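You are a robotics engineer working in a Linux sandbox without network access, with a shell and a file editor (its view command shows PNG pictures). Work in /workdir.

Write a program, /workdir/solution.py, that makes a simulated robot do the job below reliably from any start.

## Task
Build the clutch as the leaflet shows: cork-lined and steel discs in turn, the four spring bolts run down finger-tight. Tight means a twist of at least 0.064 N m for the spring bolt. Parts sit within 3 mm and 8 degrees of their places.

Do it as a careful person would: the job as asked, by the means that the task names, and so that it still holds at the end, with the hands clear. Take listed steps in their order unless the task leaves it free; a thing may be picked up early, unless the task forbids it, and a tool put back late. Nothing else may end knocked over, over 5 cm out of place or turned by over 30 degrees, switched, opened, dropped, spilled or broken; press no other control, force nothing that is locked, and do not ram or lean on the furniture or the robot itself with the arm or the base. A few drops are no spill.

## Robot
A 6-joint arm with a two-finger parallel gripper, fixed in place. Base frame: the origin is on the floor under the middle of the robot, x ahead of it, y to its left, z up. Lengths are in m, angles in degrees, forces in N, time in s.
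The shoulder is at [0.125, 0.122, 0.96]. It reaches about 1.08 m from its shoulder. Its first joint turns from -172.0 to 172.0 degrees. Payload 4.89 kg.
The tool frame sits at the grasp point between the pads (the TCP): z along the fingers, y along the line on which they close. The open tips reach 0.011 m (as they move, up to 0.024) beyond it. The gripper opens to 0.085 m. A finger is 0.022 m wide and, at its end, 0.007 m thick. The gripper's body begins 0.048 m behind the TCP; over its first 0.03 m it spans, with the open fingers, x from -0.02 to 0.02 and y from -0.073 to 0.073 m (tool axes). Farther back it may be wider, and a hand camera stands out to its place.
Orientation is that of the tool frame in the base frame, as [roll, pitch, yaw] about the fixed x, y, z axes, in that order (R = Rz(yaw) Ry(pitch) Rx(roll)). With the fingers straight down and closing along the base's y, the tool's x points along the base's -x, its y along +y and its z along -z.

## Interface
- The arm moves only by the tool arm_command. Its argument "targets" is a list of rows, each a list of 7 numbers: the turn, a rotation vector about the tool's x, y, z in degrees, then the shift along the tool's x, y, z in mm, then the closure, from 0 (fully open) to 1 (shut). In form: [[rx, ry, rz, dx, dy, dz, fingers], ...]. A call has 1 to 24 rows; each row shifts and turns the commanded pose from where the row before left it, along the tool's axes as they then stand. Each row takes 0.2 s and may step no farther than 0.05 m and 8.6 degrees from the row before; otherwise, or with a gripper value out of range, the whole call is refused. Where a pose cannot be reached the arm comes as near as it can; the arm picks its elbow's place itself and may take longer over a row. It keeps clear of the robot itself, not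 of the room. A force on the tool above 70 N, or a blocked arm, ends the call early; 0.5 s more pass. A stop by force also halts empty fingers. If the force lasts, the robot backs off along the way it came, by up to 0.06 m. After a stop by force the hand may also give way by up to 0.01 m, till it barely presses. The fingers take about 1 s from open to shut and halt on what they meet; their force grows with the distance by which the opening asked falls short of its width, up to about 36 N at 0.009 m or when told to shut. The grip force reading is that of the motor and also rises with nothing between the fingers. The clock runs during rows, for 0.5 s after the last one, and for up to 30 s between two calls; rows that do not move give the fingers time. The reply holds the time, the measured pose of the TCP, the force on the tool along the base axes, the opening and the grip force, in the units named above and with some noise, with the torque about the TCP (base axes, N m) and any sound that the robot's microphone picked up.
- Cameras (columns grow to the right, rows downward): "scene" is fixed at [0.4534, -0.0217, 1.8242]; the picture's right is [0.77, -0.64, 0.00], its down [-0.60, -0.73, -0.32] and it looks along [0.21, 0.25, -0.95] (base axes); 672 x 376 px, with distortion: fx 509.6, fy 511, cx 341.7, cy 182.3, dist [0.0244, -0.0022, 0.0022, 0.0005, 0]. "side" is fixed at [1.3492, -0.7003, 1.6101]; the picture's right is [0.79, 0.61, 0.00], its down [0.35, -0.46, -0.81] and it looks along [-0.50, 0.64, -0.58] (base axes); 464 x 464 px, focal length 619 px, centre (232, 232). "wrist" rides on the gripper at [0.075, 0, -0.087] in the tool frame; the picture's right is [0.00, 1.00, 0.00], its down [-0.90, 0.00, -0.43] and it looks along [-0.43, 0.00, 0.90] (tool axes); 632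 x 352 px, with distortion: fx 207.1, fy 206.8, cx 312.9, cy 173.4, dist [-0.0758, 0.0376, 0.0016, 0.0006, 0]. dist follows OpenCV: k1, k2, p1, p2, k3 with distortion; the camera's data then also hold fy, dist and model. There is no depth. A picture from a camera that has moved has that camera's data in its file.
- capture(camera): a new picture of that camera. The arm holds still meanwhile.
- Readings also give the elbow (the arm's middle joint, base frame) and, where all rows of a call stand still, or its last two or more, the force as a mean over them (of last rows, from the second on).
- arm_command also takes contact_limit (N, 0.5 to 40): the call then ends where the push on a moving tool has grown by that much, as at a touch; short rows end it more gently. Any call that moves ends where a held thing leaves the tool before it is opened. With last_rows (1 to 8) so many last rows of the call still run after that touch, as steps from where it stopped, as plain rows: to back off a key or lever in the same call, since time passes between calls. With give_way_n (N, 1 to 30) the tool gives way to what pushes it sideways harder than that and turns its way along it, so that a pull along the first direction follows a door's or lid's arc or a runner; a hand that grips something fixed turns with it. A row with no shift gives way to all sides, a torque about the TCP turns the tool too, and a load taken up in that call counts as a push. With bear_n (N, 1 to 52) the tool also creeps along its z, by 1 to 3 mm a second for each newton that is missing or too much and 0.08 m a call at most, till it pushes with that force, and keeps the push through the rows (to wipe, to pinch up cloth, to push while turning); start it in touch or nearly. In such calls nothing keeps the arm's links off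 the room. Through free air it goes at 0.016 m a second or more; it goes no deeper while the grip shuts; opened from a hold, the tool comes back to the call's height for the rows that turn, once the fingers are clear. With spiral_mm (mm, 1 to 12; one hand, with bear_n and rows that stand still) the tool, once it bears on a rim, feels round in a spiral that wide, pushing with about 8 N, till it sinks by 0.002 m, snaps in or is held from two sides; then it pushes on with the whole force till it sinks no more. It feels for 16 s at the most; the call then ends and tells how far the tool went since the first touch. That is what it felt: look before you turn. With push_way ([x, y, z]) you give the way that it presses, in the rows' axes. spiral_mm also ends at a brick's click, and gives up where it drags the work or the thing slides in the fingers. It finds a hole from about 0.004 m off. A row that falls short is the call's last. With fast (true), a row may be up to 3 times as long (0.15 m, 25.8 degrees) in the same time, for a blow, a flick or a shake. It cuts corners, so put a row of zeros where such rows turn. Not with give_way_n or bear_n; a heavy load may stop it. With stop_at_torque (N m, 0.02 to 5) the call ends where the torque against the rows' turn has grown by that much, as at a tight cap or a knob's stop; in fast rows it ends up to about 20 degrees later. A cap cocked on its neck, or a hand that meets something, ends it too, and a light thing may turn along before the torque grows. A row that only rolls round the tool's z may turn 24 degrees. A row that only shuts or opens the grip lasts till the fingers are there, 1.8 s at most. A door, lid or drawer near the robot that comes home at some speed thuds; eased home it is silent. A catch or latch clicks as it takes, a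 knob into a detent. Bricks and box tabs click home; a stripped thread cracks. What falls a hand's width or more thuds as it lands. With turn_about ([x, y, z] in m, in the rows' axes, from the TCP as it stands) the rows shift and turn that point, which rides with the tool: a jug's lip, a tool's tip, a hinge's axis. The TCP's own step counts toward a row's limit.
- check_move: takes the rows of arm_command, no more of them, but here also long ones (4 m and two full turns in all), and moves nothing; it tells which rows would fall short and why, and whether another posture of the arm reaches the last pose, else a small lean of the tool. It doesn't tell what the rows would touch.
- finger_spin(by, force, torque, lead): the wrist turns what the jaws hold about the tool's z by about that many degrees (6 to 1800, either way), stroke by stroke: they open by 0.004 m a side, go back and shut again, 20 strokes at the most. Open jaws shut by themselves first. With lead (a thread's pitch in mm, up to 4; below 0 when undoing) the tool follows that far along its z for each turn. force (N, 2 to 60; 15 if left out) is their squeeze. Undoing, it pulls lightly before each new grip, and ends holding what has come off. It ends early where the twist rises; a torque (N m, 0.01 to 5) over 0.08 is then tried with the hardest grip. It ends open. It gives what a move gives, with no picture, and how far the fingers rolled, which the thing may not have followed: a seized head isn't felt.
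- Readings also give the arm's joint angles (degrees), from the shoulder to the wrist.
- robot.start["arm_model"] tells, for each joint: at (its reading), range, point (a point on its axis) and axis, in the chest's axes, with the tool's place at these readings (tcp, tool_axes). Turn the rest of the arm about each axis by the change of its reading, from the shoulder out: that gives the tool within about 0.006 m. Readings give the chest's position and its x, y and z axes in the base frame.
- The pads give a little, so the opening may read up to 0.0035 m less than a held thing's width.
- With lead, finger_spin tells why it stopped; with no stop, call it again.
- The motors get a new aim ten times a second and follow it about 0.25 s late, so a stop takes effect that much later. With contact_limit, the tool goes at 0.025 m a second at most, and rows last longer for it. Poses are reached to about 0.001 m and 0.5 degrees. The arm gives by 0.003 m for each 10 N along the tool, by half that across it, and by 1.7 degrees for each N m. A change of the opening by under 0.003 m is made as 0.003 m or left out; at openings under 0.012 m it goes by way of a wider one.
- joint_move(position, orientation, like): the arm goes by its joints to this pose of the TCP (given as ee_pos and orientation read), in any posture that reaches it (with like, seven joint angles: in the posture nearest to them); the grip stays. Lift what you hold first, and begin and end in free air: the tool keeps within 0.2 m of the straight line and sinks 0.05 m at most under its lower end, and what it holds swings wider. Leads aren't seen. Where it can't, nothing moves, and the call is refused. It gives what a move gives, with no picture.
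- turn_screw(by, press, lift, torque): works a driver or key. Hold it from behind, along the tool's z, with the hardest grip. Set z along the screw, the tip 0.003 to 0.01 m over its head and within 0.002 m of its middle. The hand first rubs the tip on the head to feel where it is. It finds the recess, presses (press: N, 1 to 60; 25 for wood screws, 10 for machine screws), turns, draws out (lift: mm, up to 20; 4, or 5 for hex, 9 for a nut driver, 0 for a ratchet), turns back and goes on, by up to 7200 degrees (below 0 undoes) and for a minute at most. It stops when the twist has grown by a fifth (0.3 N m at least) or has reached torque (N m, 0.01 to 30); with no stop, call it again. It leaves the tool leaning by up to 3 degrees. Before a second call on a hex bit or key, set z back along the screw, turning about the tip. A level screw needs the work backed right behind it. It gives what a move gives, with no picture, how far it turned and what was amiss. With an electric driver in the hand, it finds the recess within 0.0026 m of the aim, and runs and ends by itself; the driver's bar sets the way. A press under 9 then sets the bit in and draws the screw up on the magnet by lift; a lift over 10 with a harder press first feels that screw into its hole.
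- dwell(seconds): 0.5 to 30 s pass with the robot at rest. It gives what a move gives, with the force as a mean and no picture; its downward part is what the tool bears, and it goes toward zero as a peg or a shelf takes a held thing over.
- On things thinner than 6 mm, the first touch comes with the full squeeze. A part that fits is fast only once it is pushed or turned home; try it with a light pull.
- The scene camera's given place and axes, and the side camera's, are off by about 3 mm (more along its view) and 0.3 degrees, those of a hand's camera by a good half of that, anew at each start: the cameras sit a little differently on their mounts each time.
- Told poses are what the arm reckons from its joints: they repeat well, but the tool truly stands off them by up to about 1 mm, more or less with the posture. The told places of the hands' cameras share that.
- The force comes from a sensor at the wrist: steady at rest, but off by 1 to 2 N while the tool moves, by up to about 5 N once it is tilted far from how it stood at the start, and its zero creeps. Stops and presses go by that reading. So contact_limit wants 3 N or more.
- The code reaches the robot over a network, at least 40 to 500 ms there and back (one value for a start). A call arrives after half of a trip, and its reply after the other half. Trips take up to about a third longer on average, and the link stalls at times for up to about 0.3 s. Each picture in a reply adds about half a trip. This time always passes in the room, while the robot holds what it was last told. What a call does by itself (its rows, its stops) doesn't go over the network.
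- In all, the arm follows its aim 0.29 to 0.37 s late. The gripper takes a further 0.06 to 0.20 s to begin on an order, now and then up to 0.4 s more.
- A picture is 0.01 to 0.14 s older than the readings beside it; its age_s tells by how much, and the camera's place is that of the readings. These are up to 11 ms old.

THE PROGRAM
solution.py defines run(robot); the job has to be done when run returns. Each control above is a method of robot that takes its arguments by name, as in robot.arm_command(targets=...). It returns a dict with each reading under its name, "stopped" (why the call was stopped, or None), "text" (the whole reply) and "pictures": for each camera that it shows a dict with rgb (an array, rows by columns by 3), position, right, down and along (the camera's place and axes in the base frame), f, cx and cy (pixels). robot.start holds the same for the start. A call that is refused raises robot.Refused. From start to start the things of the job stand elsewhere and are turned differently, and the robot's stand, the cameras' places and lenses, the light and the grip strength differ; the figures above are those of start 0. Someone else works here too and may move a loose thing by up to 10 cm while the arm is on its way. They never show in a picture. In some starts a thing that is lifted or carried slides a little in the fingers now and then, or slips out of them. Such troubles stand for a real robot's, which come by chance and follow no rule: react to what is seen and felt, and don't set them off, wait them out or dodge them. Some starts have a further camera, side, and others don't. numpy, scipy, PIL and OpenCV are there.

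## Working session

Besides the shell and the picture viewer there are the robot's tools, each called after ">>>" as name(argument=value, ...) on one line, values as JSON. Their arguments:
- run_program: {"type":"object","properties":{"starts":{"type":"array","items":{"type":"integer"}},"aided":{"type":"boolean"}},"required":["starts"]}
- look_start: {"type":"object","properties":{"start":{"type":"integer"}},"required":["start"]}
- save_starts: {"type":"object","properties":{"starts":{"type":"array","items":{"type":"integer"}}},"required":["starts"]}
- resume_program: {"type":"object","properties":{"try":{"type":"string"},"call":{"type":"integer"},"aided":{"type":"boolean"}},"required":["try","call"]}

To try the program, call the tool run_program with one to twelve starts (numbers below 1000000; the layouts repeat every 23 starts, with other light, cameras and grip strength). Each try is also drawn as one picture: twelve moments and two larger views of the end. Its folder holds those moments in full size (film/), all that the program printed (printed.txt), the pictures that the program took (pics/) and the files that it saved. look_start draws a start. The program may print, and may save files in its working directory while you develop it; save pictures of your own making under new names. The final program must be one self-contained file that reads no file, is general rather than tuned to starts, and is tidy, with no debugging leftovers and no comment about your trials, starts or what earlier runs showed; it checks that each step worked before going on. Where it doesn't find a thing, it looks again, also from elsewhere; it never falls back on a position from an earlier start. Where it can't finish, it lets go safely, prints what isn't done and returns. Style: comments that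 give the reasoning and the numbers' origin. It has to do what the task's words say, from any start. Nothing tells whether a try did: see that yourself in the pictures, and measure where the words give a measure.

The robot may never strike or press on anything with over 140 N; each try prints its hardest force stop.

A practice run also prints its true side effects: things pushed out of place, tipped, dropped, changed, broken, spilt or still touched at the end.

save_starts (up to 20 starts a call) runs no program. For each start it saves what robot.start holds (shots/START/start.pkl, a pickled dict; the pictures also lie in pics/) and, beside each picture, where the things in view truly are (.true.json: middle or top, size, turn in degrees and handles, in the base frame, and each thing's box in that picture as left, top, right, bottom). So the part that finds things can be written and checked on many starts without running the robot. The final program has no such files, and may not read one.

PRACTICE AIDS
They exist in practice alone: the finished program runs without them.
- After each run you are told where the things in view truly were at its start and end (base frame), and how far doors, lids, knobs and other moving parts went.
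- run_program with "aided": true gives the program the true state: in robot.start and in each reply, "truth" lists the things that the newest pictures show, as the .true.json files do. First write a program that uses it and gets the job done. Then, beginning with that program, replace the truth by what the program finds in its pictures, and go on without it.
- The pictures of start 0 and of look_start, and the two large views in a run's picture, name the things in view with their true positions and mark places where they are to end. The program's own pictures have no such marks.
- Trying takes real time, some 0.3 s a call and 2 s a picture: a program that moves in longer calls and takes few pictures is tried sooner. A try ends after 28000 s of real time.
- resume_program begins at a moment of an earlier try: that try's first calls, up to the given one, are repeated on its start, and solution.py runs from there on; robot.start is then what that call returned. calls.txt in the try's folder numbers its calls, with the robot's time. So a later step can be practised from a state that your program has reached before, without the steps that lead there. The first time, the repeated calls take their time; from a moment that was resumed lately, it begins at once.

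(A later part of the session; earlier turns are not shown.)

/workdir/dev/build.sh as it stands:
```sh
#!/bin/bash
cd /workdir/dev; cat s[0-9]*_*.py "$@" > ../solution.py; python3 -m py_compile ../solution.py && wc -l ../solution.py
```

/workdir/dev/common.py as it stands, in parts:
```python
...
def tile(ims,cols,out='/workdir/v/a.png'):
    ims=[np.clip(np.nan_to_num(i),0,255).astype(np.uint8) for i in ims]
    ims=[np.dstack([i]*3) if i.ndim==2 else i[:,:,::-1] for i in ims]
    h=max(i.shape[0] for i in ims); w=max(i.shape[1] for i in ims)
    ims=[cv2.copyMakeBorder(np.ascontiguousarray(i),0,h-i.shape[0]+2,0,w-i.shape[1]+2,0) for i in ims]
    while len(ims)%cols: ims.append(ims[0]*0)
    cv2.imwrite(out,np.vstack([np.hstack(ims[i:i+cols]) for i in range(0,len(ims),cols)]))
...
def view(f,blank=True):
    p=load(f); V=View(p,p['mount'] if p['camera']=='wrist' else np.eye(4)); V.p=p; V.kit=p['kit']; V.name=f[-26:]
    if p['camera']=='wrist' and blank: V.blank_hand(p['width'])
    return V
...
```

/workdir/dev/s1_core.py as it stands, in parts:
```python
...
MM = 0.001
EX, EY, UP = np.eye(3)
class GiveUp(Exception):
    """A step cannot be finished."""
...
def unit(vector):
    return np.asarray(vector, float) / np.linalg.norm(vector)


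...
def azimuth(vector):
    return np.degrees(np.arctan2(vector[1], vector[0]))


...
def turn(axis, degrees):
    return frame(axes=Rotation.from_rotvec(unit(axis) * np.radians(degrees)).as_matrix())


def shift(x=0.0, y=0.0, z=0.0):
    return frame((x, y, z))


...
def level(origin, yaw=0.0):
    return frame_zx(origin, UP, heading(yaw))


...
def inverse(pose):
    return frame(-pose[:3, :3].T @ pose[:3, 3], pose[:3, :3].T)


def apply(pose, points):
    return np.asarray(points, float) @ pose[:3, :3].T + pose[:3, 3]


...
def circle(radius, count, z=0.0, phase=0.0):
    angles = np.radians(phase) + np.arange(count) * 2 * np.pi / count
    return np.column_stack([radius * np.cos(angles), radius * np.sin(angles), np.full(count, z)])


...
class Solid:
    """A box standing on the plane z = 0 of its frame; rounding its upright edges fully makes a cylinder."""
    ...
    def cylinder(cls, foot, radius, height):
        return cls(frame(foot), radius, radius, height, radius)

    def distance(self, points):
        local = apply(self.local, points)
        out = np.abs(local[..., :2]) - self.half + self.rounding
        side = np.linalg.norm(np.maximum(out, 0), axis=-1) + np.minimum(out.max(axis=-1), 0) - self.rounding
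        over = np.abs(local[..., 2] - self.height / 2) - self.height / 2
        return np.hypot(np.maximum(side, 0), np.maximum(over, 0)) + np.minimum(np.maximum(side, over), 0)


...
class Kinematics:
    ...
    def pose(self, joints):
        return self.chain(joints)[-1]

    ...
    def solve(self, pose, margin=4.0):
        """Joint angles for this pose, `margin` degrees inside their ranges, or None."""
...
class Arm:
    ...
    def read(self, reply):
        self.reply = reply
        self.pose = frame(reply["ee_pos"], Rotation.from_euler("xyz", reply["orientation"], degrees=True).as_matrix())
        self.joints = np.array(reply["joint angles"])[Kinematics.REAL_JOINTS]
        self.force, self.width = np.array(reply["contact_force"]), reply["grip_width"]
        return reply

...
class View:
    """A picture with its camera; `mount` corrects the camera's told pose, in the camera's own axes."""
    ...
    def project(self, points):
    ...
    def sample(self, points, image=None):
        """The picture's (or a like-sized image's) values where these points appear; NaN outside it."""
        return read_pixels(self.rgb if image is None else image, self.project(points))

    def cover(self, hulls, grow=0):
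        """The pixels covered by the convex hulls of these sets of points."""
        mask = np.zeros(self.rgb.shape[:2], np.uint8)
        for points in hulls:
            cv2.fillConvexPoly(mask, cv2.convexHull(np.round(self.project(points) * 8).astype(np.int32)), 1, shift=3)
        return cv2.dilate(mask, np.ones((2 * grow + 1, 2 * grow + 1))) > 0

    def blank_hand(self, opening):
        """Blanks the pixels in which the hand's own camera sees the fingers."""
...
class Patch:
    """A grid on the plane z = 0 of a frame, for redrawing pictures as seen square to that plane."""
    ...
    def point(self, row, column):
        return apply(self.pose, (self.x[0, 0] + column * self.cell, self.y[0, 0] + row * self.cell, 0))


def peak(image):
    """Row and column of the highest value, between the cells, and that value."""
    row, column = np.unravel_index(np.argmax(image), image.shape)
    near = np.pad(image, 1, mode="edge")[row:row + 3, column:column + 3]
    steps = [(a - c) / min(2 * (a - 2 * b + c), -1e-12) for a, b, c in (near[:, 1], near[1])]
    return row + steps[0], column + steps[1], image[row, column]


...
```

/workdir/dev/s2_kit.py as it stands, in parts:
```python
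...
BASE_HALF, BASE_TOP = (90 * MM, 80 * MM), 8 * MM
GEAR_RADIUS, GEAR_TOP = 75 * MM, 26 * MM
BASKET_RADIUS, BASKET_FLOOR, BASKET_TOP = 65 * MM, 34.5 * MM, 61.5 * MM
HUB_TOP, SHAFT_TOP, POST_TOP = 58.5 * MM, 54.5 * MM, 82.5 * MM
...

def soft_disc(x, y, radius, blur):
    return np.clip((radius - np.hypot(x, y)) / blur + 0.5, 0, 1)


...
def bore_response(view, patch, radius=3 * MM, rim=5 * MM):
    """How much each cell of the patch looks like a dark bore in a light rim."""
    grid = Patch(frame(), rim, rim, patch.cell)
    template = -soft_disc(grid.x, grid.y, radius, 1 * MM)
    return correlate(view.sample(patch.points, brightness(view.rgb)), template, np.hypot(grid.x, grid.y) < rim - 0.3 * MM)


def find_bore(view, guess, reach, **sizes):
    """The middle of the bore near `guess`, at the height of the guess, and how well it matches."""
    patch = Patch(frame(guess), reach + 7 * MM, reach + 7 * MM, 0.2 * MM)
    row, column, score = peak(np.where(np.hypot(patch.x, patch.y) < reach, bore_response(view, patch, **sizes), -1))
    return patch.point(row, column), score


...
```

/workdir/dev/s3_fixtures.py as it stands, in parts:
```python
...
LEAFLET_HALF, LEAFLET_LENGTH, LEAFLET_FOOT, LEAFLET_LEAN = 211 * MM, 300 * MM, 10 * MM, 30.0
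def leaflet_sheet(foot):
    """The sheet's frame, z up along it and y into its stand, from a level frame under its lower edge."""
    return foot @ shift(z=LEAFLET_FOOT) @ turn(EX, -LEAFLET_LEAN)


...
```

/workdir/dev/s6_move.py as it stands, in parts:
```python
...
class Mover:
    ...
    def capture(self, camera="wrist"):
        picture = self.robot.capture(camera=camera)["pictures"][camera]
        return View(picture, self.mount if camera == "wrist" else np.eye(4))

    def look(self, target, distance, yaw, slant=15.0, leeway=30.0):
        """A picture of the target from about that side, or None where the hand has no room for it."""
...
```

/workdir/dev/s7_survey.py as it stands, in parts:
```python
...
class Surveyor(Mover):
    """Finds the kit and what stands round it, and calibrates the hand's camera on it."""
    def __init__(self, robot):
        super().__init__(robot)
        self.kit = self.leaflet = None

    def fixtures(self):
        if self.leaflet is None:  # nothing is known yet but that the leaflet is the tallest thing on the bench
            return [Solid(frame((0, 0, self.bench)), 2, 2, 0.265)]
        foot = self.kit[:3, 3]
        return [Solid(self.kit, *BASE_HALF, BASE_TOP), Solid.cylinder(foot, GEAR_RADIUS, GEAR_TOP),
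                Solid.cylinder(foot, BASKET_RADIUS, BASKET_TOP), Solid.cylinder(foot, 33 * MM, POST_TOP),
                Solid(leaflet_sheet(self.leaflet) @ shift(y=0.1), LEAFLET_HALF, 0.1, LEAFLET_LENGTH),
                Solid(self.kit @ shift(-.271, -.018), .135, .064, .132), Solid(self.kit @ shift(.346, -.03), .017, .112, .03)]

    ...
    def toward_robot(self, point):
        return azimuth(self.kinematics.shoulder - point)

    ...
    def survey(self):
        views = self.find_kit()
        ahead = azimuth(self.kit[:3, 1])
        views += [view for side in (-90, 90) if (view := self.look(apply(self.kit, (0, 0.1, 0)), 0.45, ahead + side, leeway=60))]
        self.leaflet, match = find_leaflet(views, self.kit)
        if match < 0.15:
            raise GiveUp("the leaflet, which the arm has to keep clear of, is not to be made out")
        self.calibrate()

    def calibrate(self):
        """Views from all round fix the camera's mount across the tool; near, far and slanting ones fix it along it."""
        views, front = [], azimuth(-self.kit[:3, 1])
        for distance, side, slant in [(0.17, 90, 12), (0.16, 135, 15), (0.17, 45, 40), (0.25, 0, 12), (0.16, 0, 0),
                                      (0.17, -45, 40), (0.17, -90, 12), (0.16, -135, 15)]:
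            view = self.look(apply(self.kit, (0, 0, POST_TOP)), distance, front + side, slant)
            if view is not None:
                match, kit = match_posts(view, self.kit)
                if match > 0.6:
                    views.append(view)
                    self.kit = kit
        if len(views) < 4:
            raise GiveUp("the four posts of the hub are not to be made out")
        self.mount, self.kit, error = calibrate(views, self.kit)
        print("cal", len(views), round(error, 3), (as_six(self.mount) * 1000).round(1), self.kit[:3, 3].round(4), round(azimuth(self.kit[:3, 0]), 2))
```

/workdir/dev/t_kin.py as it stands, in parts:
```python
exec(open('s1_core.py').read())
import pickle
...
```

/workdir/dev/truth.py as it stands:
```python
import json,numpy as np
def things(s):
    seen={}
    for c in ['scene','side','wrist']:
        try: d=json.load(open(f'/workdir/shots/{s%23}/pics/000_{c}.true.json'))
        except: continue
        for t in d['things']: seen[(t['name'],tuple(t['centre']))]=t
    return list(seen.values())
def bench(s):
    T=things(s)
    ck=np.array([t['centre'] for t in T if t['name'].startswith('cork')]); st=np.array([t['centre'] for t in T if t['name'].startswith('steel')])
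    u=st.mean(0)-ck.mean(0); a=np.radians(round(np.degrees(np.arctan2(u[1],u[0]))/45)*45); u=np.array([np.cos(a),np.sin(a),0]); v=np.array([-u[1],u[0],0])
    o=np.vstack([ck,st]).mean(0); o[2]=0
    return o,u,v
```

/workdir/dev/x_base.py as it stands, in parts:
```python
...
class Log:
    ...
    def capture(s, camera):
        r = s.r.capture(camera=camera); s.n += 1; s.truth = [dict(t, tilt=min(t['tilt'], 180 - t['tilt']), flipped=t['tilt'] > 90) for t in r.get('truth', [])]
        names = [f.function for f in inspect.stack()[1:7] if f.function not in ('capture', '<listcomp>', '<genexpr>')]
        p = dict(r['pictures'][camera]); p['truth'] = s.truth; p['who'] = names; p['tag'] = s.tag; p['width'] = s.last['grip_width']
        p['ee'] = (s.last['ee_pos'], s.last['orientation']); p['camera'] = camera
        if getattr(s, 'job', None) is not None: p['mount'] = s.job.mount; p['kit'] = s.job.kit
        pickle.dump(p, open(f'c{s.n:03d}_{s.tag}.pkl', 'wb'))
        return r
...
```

View /workdir/v/a.png

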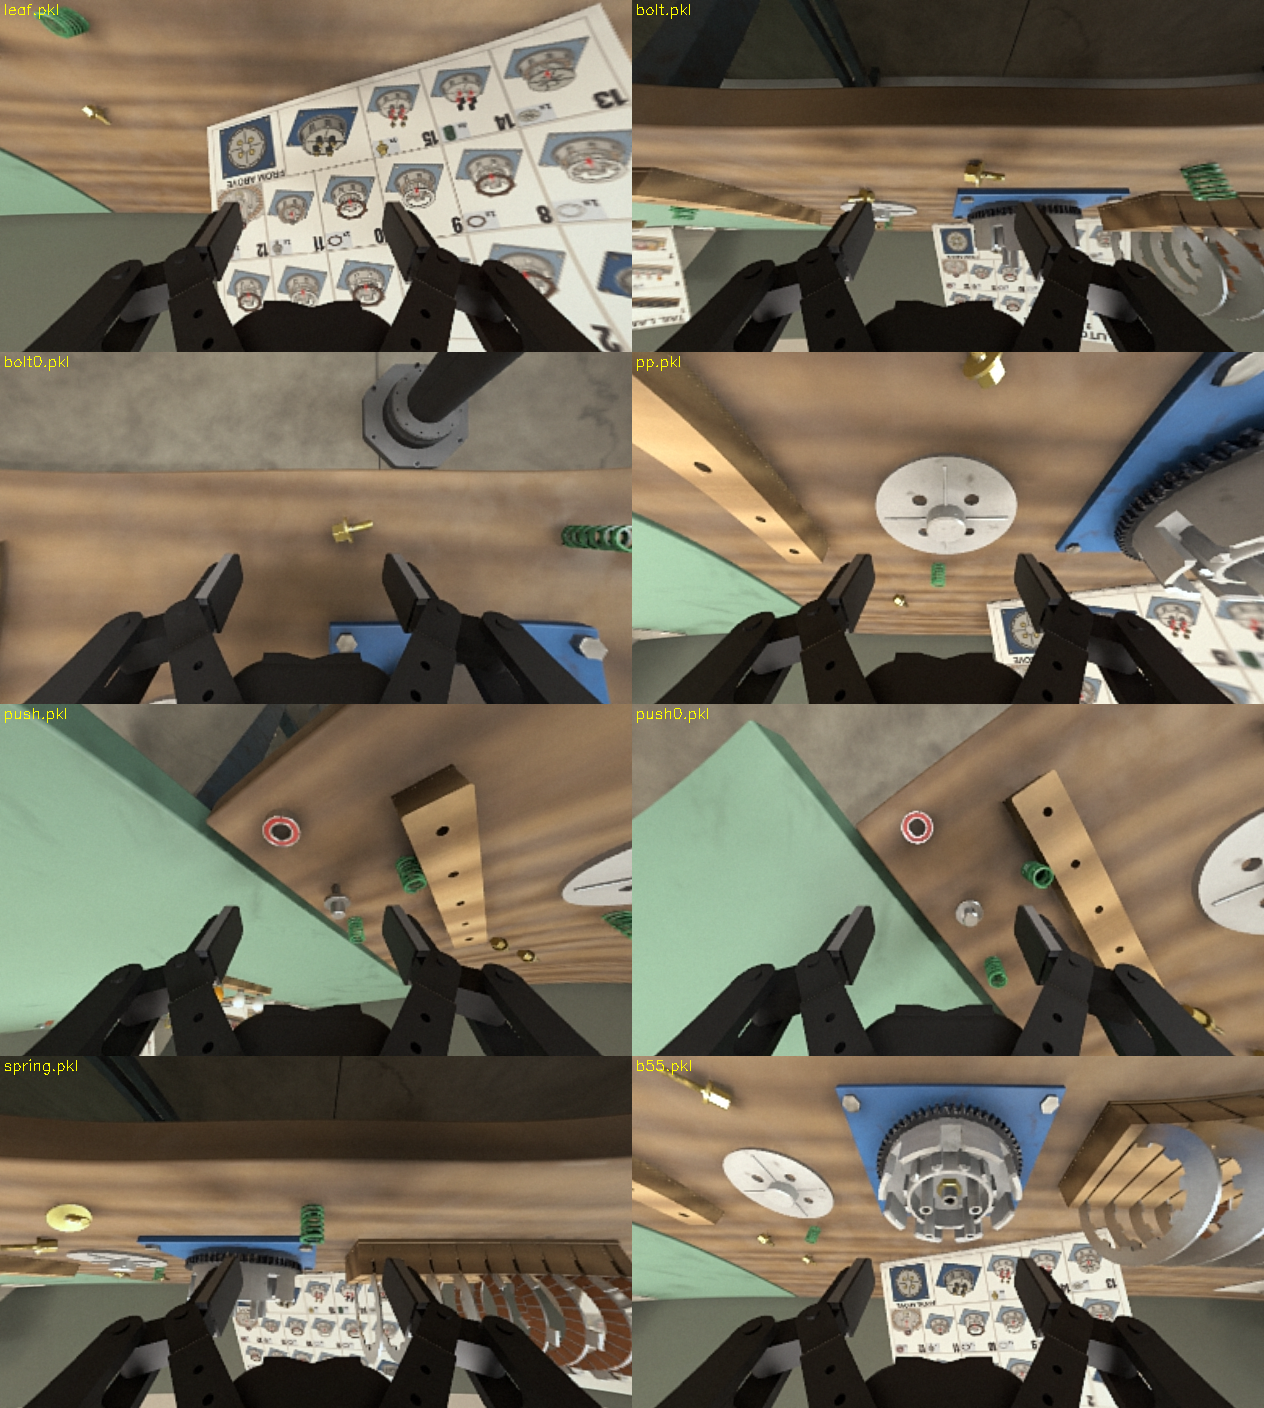

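```bash
cd /workdir/dev; cat > t_col.py <<'E'
from common import *
ims=[]
for s,n in [(5,20),(1,21),(14,20),(21,21),(12,21)]:
    fs=sorted(glob.glob(f'/workdir/runs/013_start{s}/*parts.pkl'))
    V=view(fs[1 if n==20 else 2]); L=np.log(V.rgb+8)
    P=Patch(V.kit,0.4,0.2,0.01); w=np.nanmedian(V.sample(P.points,L).reshape(-1,3),axis=0); print(s,np.exp(w)-8)
    L=L-w
    yel=2*L[...,1]-L[...,0]-L[...,2]; bl=L[...,2]-L[...,0]
    c=(slice(20,260),slice(120,520))
    ims+= [V.rgb[c],128+yel[c]*200,128+bl[c]*150]
tile(ims,3)
E
python3 t_col.py
```

```text
5 [175.335  144.8596 110.1078]
1 [141.049  109.853   80.9898]
14 [172.0553 145.3941 120.4355]
21 [139.2161 112.9011  82.9054]
12 [156.1051 126.7149 109.94  ]
```

View /workdir/v/a.png

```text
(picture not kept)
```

```bash
cd /workdir/dev
cat > t_col.py <<'E'
from common import *
ims=[]
for s in [5,1,14,21]:
    fs=sorted(glob.glob(f'/workdir/runs/013_start{s}/*find.pkl'))
    Vs=[view(f) for f in fs]; kit=Vs[-1].kit
    print(s,[(V.p['camera'][0],V.p['who'][:2],round(V.position[2]-.75,2)) for V in Vs[:8]])
    Vs=Vs[3:7]
    P=Patch(kit@shift(z=.09),0.55,0.25,0.003); Y=[];B=[];C=[]
    for V in Vs:
        L=np.log(V.rgb+8); w=np.nanmedian(V.sample(Patch(kit,0.4,0.2,0.01).points,L).reshape(-1,3),axis=0); L=V.sample(P.points,L-w)
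        Y.append(2*L[...,1]-L[...,0]-L[...,2]); B.append(L[...,2]-L[...,0]); C.append(L[...,0]-L[...,1])
    ims+=[V.sample(P.points)[::-1],128+np.nanmean(C,0)[::-1]*500,128+np.nanmean(B,0)[::-1]*200]
tile(ims,3)
E
python3 t_col.py 2>&1 | grep -v Warn
```

```text
  ims+=[V.sample(P.points)[::-1],128+np.nanmean(C,0)[::-1]*500,128+np.nanmean(B,0)[::-1]*200]
5 [('s', ['find_kit', 'survey'], np.float64(1.4)), ('w', ['find_kit', 'survey'], np.float64(0.46)), ('s', ['find_kit', 'survey'], np.float64(0.68)), ('w', ['look', 'find_kit'], np.float64(0.44)), ('s', ['find_kit', 'survey'], np.float64(1.4)), ('w', ['look', 'survey'], np.float64(0.44)), ('w', ['look', 'survey'], np.float64(0.44)), ('w', ['look', 'calibrate'], np.float64(0.25))]
1 [('s', ['find_kit', 'survey'], np.float64(1.06)), ('w', ['find_kit', 'survey'], np.float64(0.45)), ('s', ['find_kit', 'survey'], np.float64(1.07)), ('w', ['look', 'find_kit'], np.float64(0.44)), ('s', ['find_kit', 'survey'], np.float64(1.06)), ('w', ['look', 'survey'], np.float64(0.43)), ('w', ['look', 'survey'], np.float64(0.44)), ('w', ['look', 'calibrate'], np.float64(0.25))]
14 [('s', ['find_kit', 'survey'], np.float64(1.07)), ('w', ['find_kit', 'survey'], np.float64(0.45)), ('s', ['find_kit', 'survey'], np.float64(1.14)), ('w', ['look', 'find_kit'], np.float64(0.43)), ('s', ['find_kit', 'survey'], np.float64(1.07)), ('w', ['look', 'survey'], np.float64(0.43)), ('w', ['look', 'survey'], np.float64(0.44)), ('w', ['look', 'calibrate'], np.float64(0.25))]
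21 [('s', ['find_kit', 'survey'], np.float64(1.13)), ('w', ['find_kit', 'survey'], np.float64(0.46)), ('s', ['find_kit', 'survey'], np.float64(1.08)), ('w', ['look', 'find_kit'], np.float64(0.44)), ('s', ['find_kit', 'survey'], np.float64(1.13)), ('w', ['look', 'survey'], np.float64(0.44)), ('w', ['look', 'survey'], np.float64(0.44)), ('w', ['look', 'calibrate'], np.float64(0.25))]
```

View /workdir/v/a.png

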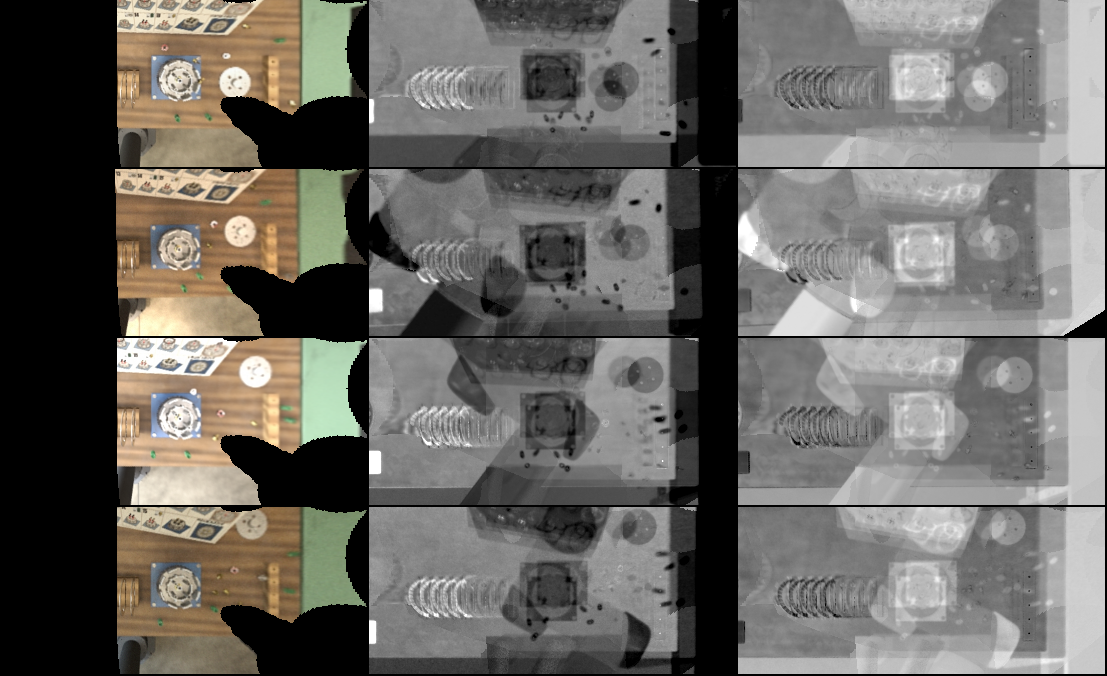

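```bash
cd /workdir/dev; python3 - <<'E'
s=open('s2_kit.py').read()
s=s.replace('''def soft_disc(''','''def yellowness(rgb):
    """High for green and gold, low for red; wood and grey metal lie alike in between."""
    return np.log((rgb[..., 1] + 12) ** 2 / (rgb[..., 0] + 12) / (rgb[..., 2] + 12))


def redness(rgb):
    return np.log((rgb[..., 0] + 12) / (rgb[..., 1] + 12))


def known_mean(layers, damping=0.5):
    """The mean of the layers' known values, drawn toward zero where few are known."""
    return np.nansum(layers, axis=0) / (np.isfinite(layers).sum(axis=0) + damping)


def soft_disc(''')
open('s2_kit.py','w').write(s)
E
cat >> s3_fixtures.py <<'E'


RACK_HALF, RACK_TOP, RACK_PITCH, RACK_CENTRE = (140 * MM, 50 * MM), 38 * MM, 30 * MM, 68.5 * MM
BLOCK_HALF, BLOCK_TOP = (111 * MM, 17 * MM), 30 * MM
BLOCK_HOLES = np.array([(45 * MM * k, 0, BLOCK_TOP) for k in range(-2, 3)])


def find_rack(views, kit):
    """The level frame under the middle one of the nine standing discs, x from the five cork ones to the steel ones.

    A ring is redder (cork) or bluer (steel) than what shows half a pitch before and behind it. The fixtures
    stand square to each other, which leaves four ways to try.
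    """
    angles, best = np.radians(np.arange(-75, 76, 25)), (-1, None)
    arc = np.column_stack([0 * angles, 52 * MM * np.sin(angles), RACK_CENTRE + 52 * MM * np.cos(angles)])
    for yaw in (0, 90):
        patch, combs = Patch(kit @ turn(UP, yaw), 0.6, 0.6, RACK_PITCH / 10), []
        for feature in (redness, blueness):
            total = 0
            for view in views:
                image = feature(view.rgb)
                rings = np.array([view.sample(patch.points + patch.pose[:3, :3] @ point, image) for point in arc])
                rise = rings - np.maximum(np.roll(rings, 5, axis=2), np.roll(rings, -5, axis=2))
                total = total + np.clip(np.nan_to_num(rise) + 0.02, -0.1, 0.2).mean(axis=0)
            combs.append(total / len(views))
        for way in (1, -1):
            score = sum(np.roll(combs[slot > 0], -10 * way * slot, axis=1) for slot in range(-4, 5)) / 9
            row, column, value = peak(score)
            if value > best[0]:
                best = value, level(patch.point(row, column), azimuth(way * patch.pose[:3, 0]))
    return best[1], best[0]


def find_block(views, kit):
    """The level frame under the wooden block, x along its row of five holes, and how well they match."""
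    patch = Patch(kit @ shift(z=BLOCK_TOP), 0.55, 0.3, 1 * MM)
    seen = [np.isfinite(view.sample(patch.points)[..., 0]) for view in views]
    response = known_mean(np.where(seen, [bore_response(view, patch, 3.5 * MM, 9 * MM) for view in views], np.nan))
    response, best = cv2.GaussianBlur(response, (0, 0), 1), (-1, kit)
    for yaw in np.r_[-4:5, 86:95]:
        cells = np.round(apply(turn(UP, yaw), BLOCK_HOLES)[:, :2] / patch.cell).astype(int)
        each = np.array([np.roll(response, (-y, -x), axis=(0, 1)) for x, y in cells])
        row, column, value = peak((each.mean(axis=0) + each.min(axis=0)) / 2)
        if value > best[0]:
            best = value, level(patch.point(row, column) - BLOCK_TOP * UP, azimuth(kit[:3, 0]) + yaw)
    return best[1], best[0]
E
cat > t_fix.py <<'E'
from common import *
for d in sorted(glob.glob('/workdir/runs/013_*'))+['/workdir/runs/009_start16']:
    Vs=[view(f) for f in sorted(glob.glob(d+'/*find.pkl'))]; kit=Vs[-1].kit
    Vs=[V for V in Vs if V.p['who'][:2] in (['look','find_kit'],['look','survey'])][-3:]
    t=time.time(); R,sc=find_rack(Vs,kit); R=inverse(kit)@R
    print(d[-8:],len(Vs),(R[:3,3]*1000).round(1),round(azimuth(R[:3,0])),round(sc,3),round(time.time()-t,1),end=' | ')
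    Vs=[view(f) for f in sorted(glob.glob(d+'/*parts.pkl'))]
    if not Vs: continue
    kit=Vs[-1].kit
    t=time.time(); R,sc=find_block(Vs,kit); R=inverse(kit)@R
    print((R[:3,3]*1000).round(1),round(azimuth(R[:3,0])),round(sc,3),round(time.time()-t,1))
E
python3 t_fix.py
```

```text
3_start1 3 [-266.3  -22.9    0. ] 0 0.059 0.8 | [ 103.5 -175.5    0. ] -2 0.241 1.0
_start11 3 [-266.6  -24.     0. ] 0 0.062 0.5 | [ 103.1 -176.     0. ] -2 0.254 0.8
_start12 3 [-272.4  -22.     0. ] 0 0.076 0.5 | [ 102.3 -176.4    0. ] -2 0.263 0.8
_start14 3 [-270.7  -14.7    0. ] 0 0.071 0.5 | [ 103.2 -175.6    0. ] -2 0.261 0.8
3_start2 3 [-272.3  -20.2    0. ] 0 0.081 0.5 | [ 104.7 -175.3    0. ] -1 0.24 0.8
_start20 3 [-270.1  -19.     0. ] 0 0.072 0.5 | [-205.7 -187.2    0. ] 0 0.244 0.7
_start21 3 [-271.   -21.1    0. ] 0 0.067 0.5 | [ 102.1 -175.3    0. ] -2 0.25 0.8
3_start5 3 [-269.2  -13.     0. ] 0 0.075 0.5 | [ 102.8 -176.1    0. ] -2 0.272 0.8
_start16 3 [-269.9  -26.7    0. ] 0 0.063 0.5 | [  56. -179.    0.] -2 0.261 0.8
```

```bash
cd /workdir/dev; cat > t_a.py <<'E'
from common import *
ims=[]
for d in ['013_start1','013_start12']:
    Vs=[view(f) for f in sorted(glob.glob('/workdir/runs/'+d+'/*parts.pkl'))]; kit=Vs[-1].kit
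    P=Patch(kit@shift(.346,-.03,.03),.04,.13,0.0005)
    ims+=[V.sample(P.points)[::-1] for V in Vs[1:5]]
    # triangulate holes
    for v in (-.1,-.055,-.01,.035,.08):
        O=[];D=[]
        for V in Vs[1:5]:
            p,sc=find_bore(V,apply(kit,(.346,v,.03)),.012,radius=.003,rim=.008)
            if sc>.6: O.append(V.position); D.append(unit(p-V.position))
        if len(O)<2: print(v,len(O)); continue
        A=sum(np.eye(3)-np.outer(x,x) for x in D); b=sum((np.eye(3)-np.outer(x,x))@o for x,o in zip(D,O))
        print(v,len(O),(apply(inverse(kit),np.linalg.solve(A,b))*1000).round(1))
tile(ims,8)
E
python3 t_a.py
```

```text
-0.1 0
-0.055 0
-0.01 0
0.035 0
0.08 0
-0.1 0
-0.055 0
-0.01 0
0.035 0
0.08 0
```

View /workdir/v/a.png

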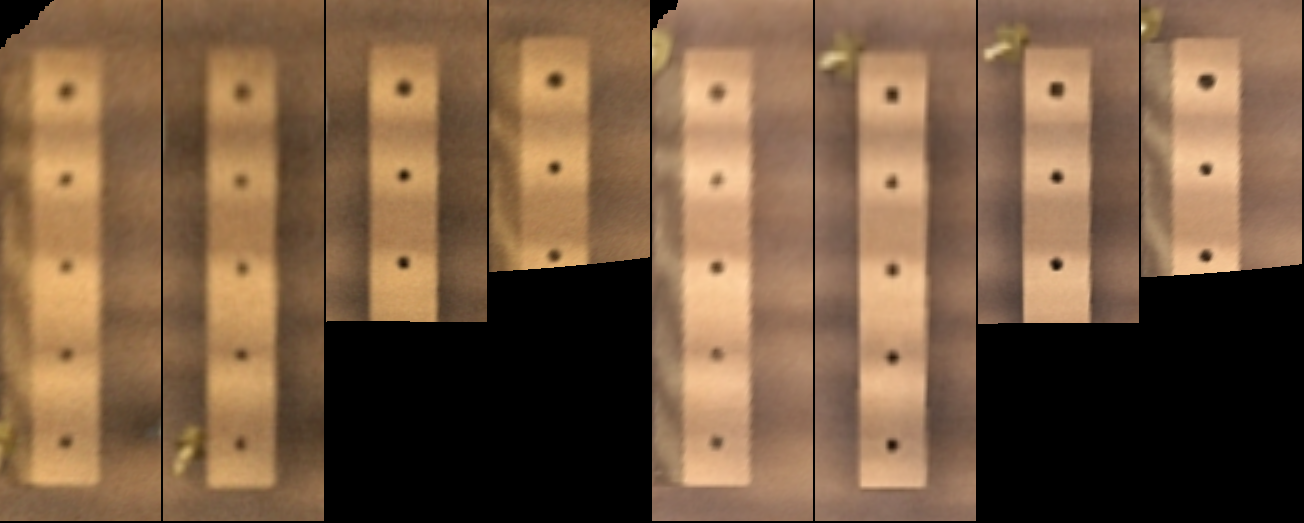

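```bash
cd /workdir/dev; sed -i 's/for v in (-.1,-.055,-.01,.035,.08)/for v in (-.12,-.077,-.033,.011,.055)/; s/(.346,v,.03)),.012/(.342,v,.03)),.016/' t_a.py; python3 t_a.py
```

```text
-0.12 2 [ 345.1 -120.1   22.1]
-0.077 2 [345.4 -74.7  22.2]
-0.033 4 [345.6 -29.8  21.6]
0.011 4 [345.5  15.1  21.3]
0.055 4 [345.7  60.3  21.7]
-0.12 2 [ 344.9 -120.5   21.6]
-0.077 2 [345.1 -75.   21.2]
-0.033 4 [345.3 -30.4  21.2]
0.011 4 [345.2  14.4  21.3]
0.055 4 [345.3  59.7  21.6]
```

```bash
cd /workdir/dev; sed -i 's/BLOCK_HALF, BLOCK_TOP = (111 \* MM, 17 \* MM), 30 \* MM/BLOCK_HALF, BLOCK_TOP = (113 * MM, 17 * MM), 22 * MM/' s3_fixtures.py; python3 t_fix.py
cat > s5_parts.py <<'E'


# ---------------------------------------------------------------- seeing the small parts

class Part:
    """A turned part: `profile` holds its steps as (from, to, radius) in mm along its z, which points up when fitted."""

    def __init__(self, name, count, profile, colour):
        self.name, self.count, self.profile, self.colour = name, count, np.array(profile) * MM, colour
        self.radius, self.length = self.profile[:, 2].max(), self.profile[:, 1].max()


def wood_relative(view, kit):
    """Yellowness, blueness and brightness less those of the bench's wood, which takes out the camera's colour cast."""
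    image = np.dstack([feature(view.rgb) for feature in (yellowness, blueness, brightness)])
    bench = view.sample(Patch(kit, 0.45, 0.19, 10 * MM).points, image).reshape(-1, 3)
    return image - np.nanmedian(bench, axis=0)


def spots(views, images, patch, radius, count):
    """The `count` best places of the patch at which the images show a spot of about that radius, with their scores."""
    layers, ring = [], np.round(circle((radius + 10 * MM) / patch.cell, 16)[:, :2]).astype(int)
    for view, image in zip(views, images):
        flat = view.sample(patch.points, image)
        flat = cv2.GaussianBlur(flat, (0, 0), min(0.5 * radius, 5 * MM) / patch.cell)
        around = np.sort([np.roll(flat, step, axis=(0, 1)) for step in ring], axis=0)
        layers.append(np.where(np.isnan(around[-1]), np.nan, flat - around[-4]))
    score, found = known_mean(layers), []
    for _ in range(count):
        row, column, value = peak(score)
        found.append((value, patch.point(row, column)))
        score[np.linalg.norm(patch.points - found[-1][1], axis=-1) < radius + 10 * MM] = -1
    return found


def ramp(values, low, high):
    return np.clip((values - low) / (high - low), 0, 1)


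def green(y, b, light):
    return ramp(y, 0.25, 0.8)


def gold(y, b, light):
    return ramp(y, 0.03, 0.25) * ramp(b, 0.3, 0.1) * ramp(y, 0.9, 0.6)


def red(y, b, light):
    return ramp(y, -0.08, -0.3)


def grey(y, b, light):
    return ramp(b, 0.1, 0.3) * ramp(b, 0.9, 0.6) * ramp(np.abs(y + 0.04), 0.2, 0.1)


PUSH_PIECE = Part("push piece", 1, [(0, 16, 3.5), (16, 20, 11), (20, 31, 6)], grey)
BEARING = Part("release bearing", 1, [(0, 9, 12)], red)
PLATE = Part("pressure plate", 1, [(0, 4, 57.5), (4, 20, 15)], grey)
SPRING = Part("spring", 4, [(0, 26, 8.5)], green)
BOLT = Part("spring bolt", 4, [(0, 16, 3), (16, 18, 9), (18, 27, 6)], gold)
E
cat > t_parts.py <<'E'
from common import *
names={'push piece':PUSH_PIECE,'release bearing':BEARING,'pressure plate':PLATE,'clutch spring':SPRING,'bolt':BOLT}
for d in sorted(glob.glob('/workdir/runs/013_*'))+['/workdir/runs/009_start16']:
    Vs=[view(f) for f in sorted(glob.glob(d+'/*parts.pkl'))]; kit=Vs[-1].kit; s=int(d.split('start')[1])
    W=[wood_relative(V,kit) for V in Vs]; T=things(s); print(s)
    for nm,P in names.items():
        I=[P.colour(*np.moveaxis(w,-1,0)).astype(np.float32) for w in W]
        h={BOLT:8,PLATE:5,BEARING:8,SPRING:13,PUSH_PIECE:20}[P]*MM
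        F=spots(Vs,I,Patch(kit@shift(0.1,0.02,h),.4,.25,2*MM),P.radius,P.count+3)
        tr=[np.array(t['centre']) for t in T if t['name']==nm]
        o=[]
        for v,p in F:
            e=min([np.linalg.norm((p-t)[:2]) for t in tr],default=1); q=apply(inverse(kit),p)*1000
            o.append(f'{v:.2f}*{e*1000:.0f}' if e<.015 else f'{v:.2f}({q[0]:.0f},{q[1]:.0f})')
        print('  ',nm[:9],' '.join(o))
E
python3 t_parts.py
```

```text
3_start1 3 [-266.3  -22.9    0. ] 0 0.059 0.9 | [345.4 -29.8   0. ] 90 0.612 1.0
_start11 3 [-266.6  -24.     0. ] 0 0.062 0.6 | [345.8 -29.4   0. ] 90 0.603 1.0
_start12 3 [-272.4  -22.     0. ] 0 0.076 0.7 | [344.8 -30.4   0. ] 90 0.612 1.0
_start14 3 [-270.7  -14.7    0. ] 0 0.071 0.7 | [345.  -29.3   0. ] 90 0.591 1.0
3_start2 3 [-272.3  -20.2    0. ] 0 0.081 0.6 | [345.9 -28.3   0. ] 90 0.617 1.0
_start20 3 [-270.1  -19.     0. ] 0 0.072 0.6 | [344.9 -29.5   0. ] 90 0.567 0.8
_start21 3 [-271.   -21.1    0. ] 0 0.067 0.6 | [344.9 -29.6   0. ] 90 0.621 1.0
3_start5 3 [-269.2  -13.     0. ] 0 0.075 0.6 | [344.1 -30.2   0. ] 90 0.588 0.9
_start16 3 [-269.9  -26.7    0. ] 0 0.063 0.6 | [344.6 -31.9   0. ] 90 0.591 1.0
1
   push piec 0.62*1 0.45(-301,-6) 0.37(83,-75) 0.36(-77,-74)
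   release b 0.48*3 0.13(-93,271) 0.09(-96,246) 0.05(1,79)
   pressure  0.81*2 0.66(-284,79) 0.66(418,-111) 0.65(-279,5)
   clutch sp 0.61*1 0.52*7 0.50*2 0.47*0 0.08*14 0.08(127,5) 0.06(320,-117)
   bolt 0.69(126,3) 0.62(272,-82) 0.58(298,219) 0.50(320,-117) 0.17(334,182) 0.12(-285,-58) 0.12(146,252)
11
   push piec 0.44(-301,-4) 0.38(-76,-76) 0.38(82,-73) 0.35*6
   release b 0.50*1 0.05(-210,-52) 0.05(-281,-31) 0.03(-200,67)
   pressure  0.79*4 0.66(-289,77) 0.65(-277,3) 0.49(324,-211)
   clutch sp 0.68*1 0.67*1 0.63*1 0.63*2 0.11(411,91) 0.10(443,147) 0.08(283,97)
   bolt 0.70(414,93) 0.67(283,98) 0.63(444,-102) 0.61(160,-131) 0.15(418,129) 0.15(142,271) 0.14(-29,20)
12
   push piec 0.63*4 0.45(-301,-8) 0.36(-77,-76) 0.30(-288,-27)
   release b 0.28*5 0.06(-1,-70) 0.06(-1,78) 0.05(-289,-26)
   pressure  0.82*2 0.66(-291,79) 0.64(-277,-1) 0.41(283,-209)
   clutch sp 0.63*1 0.56*4 0.47*1 0.46*2 0.12(279,-58) 0.07(321,90) 0.06(122,-66)
   bolt 0.63(279,-56) 0.63(320,91) 0.54(436,8) 0.45(117,-74) 0.19(144,262) 0.15(123,266) 0.15(131,-59)
14
   push piec 0.43(-301,-8) 0.32(-77,-75) 0.32(81,-74) 0.30*2
   release b 0.42*3 0.19(-193,250) 0.10(-118,235) 0.10(-277,247)
   pressure  0.74*1 0.66(-286,81) 0.65(-278,2) 0.39(291,-207)
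   clutch sp 0.65*1 0.62*1 0.48*2 0.43*3 0.16(431,-8) 0.09(394,-139) 0.09(301,-172)
   bolt 0.66(398,-139) 0.64(300,-173) 0.49(290,-29) 0.42(145,-79) 0.24(348,-36) 0.24(346,-84) 0.19(343,-133)
2
   push piec 0.50*4 0.43(-296,-8) 0.36(-75,-74) 0.28(83,-75)
   release b 0.24*3 0.13(-81,238) 0.11(-161,251) 0.07(-80,209)
   pressure  0.66(-284,80) 0.65(-277,7) 0.64*2 0.46(312,-207)
   clutch sp 0.53*3 0.48*2 0.47*4 0.39*0 0.11(425,-175) 0.09(321,104) 0.06(339,213)
   bolt 0.63(321,107) 0.61(145,-135) 0.59(341,217) 0.56(411,-42) 0.15(-28,23) 0.13(344,69) 0.11(2,-2)
20
   push piec 0.46(-301,-8) 0.45*6 0.31(-78,-75) 0.31(-301,71)
   release b 0.50*4 0.30(70,250) 0.25(17,242) 0.25(-59,238)
   pressure  0.65(-176,-208) 0.63*6 0.59(-287,75) 0.53(371,-208)
   clutch sp 0.53*6 0.46*1 0.45*2 0.41*3 0.28*14 0.09(161,-101) 0.05(111,12)
   bolt 0.67(161,-101) 0.60(427,42) 0.58(111,13) 0.45(134,-156) 0.19(-31,22) 0.19(255,260) 0.13(7,-3)
21
   push piec 0.64*2 0.42(-296,-20) 0.36(-78,-73) 0.29(80,-76)
   release b 0.38*5 0.20(-81,271) 0.11(-82,245) 0.09(124,266)
   pressure  0.65(-299,64) 0.64(-278,-3) 0.59(304,35) 0.51*6
   clutch sp 0.60*2 0.59*1 0.52*4 0.47*3 0.11(395,-26) 0.08(186,-25) 0.07(161,33)
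   bolt 0.65(163,34) 0.63(147,-28) 0.49(187,-25) 0.39(236,-65) 0.15(-32,22) 0.14(345,69) 0.13(454,123)
5
   push piec 0.61*2 0.46(-301,-7) 0.39(-78,-75) 0.33(-287,-25)
   release b 0.38*6 0.25(-114,251) 0.09(-106,215) 0.08(-196,238)
   pressure  0.66(-286,80) 0.65(-279,3) 0.64*3 0.52(176,82)
   clutch sp 0.60*2 0.52*3 0.42*4 0.39*6 0.19*14 0.14(99,-142) 0.08(469,-211)
   bolt 0.62(427,-92) 0.55(255,191) 0.42(65,66) 0.31(74,-9) 0.17(435,-111) 0.13(372,127) 0.13(-31,22)
16
   push piec 0.43*6 0.30(-177,-5) 0.29(85,-76) 0.24(-75,-78)
   release b 0.38*6 0.26(-169,256) 0.22(-43,267) 0.14(-101,247)
   pressure  0.81*3 0.59(-289,13) 0.42(301,-213) 0.39(409,201)
   clutch sp 0.57*2 0.54*3 0.49*2 0.46*5 0.19(449,-45) 0.09(194,-76) 0.07(447,-143)
   bolt 0.69(116,-69) 0.67(195,-77) 0.67(386,120) 0.63(-44,120) 0.17(146,259) 0.15(346,66) 0.13(348,22)
```

```bash
cd /workdir/dev; python3 - <<'E'
s=open('s1_core.py').read()
s=s.replace('''    def distance(self, points):
        local = apply(self.local, points)''','''    def corners(self):
        """Points whose convex hull is the solid."""
        ring = circle(1.0, 24, phase=7.5)[:, :2]
        flat = np.sign(ring) * (self.half - self.rounding) + ring * self.rounding
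        return apply(self.pose, np.vstack([np.column_stack([flat, np.full(24, z)]) for z in (0, self.height)]))

    def distance(self, points):
        local = apply(self.local, points)''')
s=s.replace('''            cv2.fillConvexPoly(mask, cv2.convexHull(np.round(self.project(points) * 8).astype(np.int32)), 1, shift=3)''',
'''            if (apply(self.local, points)[:, 2] > 0).any():
                cv2.fillConvexPoly(mask, cv2.convexHull(np.round(self.project(points) * 8).astype(np.int32)), 1, shift=3)''')
open('s1_core.py','w').write(s)
s=open('s6_move.py').read()
s=s.replace('''        return View(picture, self.mount if camera == "wrist" else np.eye(4))''','''        if camera != "wrist":
            return View(picture)
        view = View(picture, self.mount)
        view.blank_hand(self.arm.width)
        return view''')
open('s6_move.py','w').write(s)
s=open('s7_survey.py').read()
s=s.replace('self.kit = self.leaflet = None','self.kit = self.leaflet = self.rack = self.block = None')
s=s.replace('''        if self.leaflet is None:  # nothing''','''        if self.rack is None:  # nothing''')
s=s.replace('''        return [Solid(self.kit, *BASE_HALF, BASE_TOP), Solid.cylinder(foot, GEAR_RADIUS, GEAR_TOP),
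                Solid.cylinder(foot, BASKET_RADIUS, BASKET_TOP), Solid.cylinder(foot, 33 * MM, POST_TOP),
                Solid(leaflet_sheet(self.leaflet) @ shift(y=0.1), LEAFLET_HALF, 0.1, LEAFLET_LENGTH),
                Solid(self.kit @ shift(-.271, -.018), .135, .064, .132), Solid(self.kit @ shift(.346, -.03), .017, .112, .03)]''',
'''        solids = [Solid(self.kit, *BASE_HALF, BASE_TOP), Solid.cylinder(foot, GEAR_RADIUS, GEAR_TOP),
                Solid.cylinder(foot, BASKET_RADIUS, BASKET_TOP), Solid.cylinder(foot, 33 * MM, POST_TOP),
                Solid(leaflet_sheet(self.leaflet) @ shift(y=0.1), LEAFLET_HALF, 0.1, LEAFLET_LENGTH),
                Solid(self.rack, .125, .064, .132), Solid(self.rack, *RACK_HALF, RACK_TOP)]
        return solids + ([] if self.block is None else [Solid(self.block, *BLOCK_HALF, BLOCK_TOP)])''')
s=s.replace('''        self.calibrate()

''','''        self.rack, match = find_rack([view for view in views if view.position[2] < self.bench + 0.6], self.kit)
        if match < 0.03:
            raise GiveUp("the rack of discs is not to be made out")
        self.calibrate()

''')
s=s.replace('''        print("cal"''','''        self.bench = self.kit[2, 3]
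        print("cal"''')
open('s7_survey.py','w').write(s)
E
cat > x_close.py <<'E'

def run(robot):
    L=Log(robot); m=L.job=Surveyor(L); a=m.arm; L.tag='find'
    m.survey(); kit=m.kit; front=azimuth(-kit[:3,1]); L.tag='parts'; Vs=[]
    for u,v in [(-.36,-.1),(-.18,-.1),(0,-.1),(.18,-.1),(.36,-.1),(.38,.12),(.2,.12),(0,.12),(-.18,.12),(-.36,.12)]:
        V=m.look(apply(kit,(u,v,0)),.27,front,12 if v<0 else 20,leeway=120)
        if V is None: print('no view',u,v)
        else: Vs.append(V)
    m.block,sc=find_block(Vs,kit); W=[wood_relative(V,kit) for V in Vs]
    for V,w in zip(Vs,W): w[V.cover([s.corners() for s in m.fixtures()[1:7]],2)]=np.nan
    for P in (PUSH_PIECE,BEARING,PLATE,SPRING,BOLT):
        I=[P.colour(*np.moveaxis(w,-1,0)).astype(np.float32) for w in W]
        h={BOLT:8,PLATE:5,BEARING:8,SPRING:13,PUSH_PIECE:20}[P]*MM
        F=[f for f in spots(Vs,I,Patch(kit@shift(0.1,0.02,h),.37,.215,2*MM),P.radius,P.count+4) if np.linalg.norm(np.abs(apply(inverse(kit),f[1])[:2])-(.079,.07))>.01]
        for k,(v,p) in enumerate(F[:2 if P is SPRING else P.count]):
            L.tag=f"{P.name.split()[-1]}{k}"; L.extra=p
            yaw=m.toward_robot(p)
            for d,side,sl in [(.17,0,5),(.16,60,40),(.16,-60,40)]:
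                if m.look(p,d,yaw+side,sl,leeway=90) is None: print('no view',L.tag)
E
sed -i "s/p\['kit'\] = s.job.kit/p['kit'] = s.job.kit; p['extra'] = s.__dict__.get('extra'); p['fix'] = {k: getattr(s.job, k, None) for k in ('rack', 'block', 'leaflet')}/" x_base.py; ./build.sh x_base.py x_close.py
```

```text
1031 ../solution.py
```

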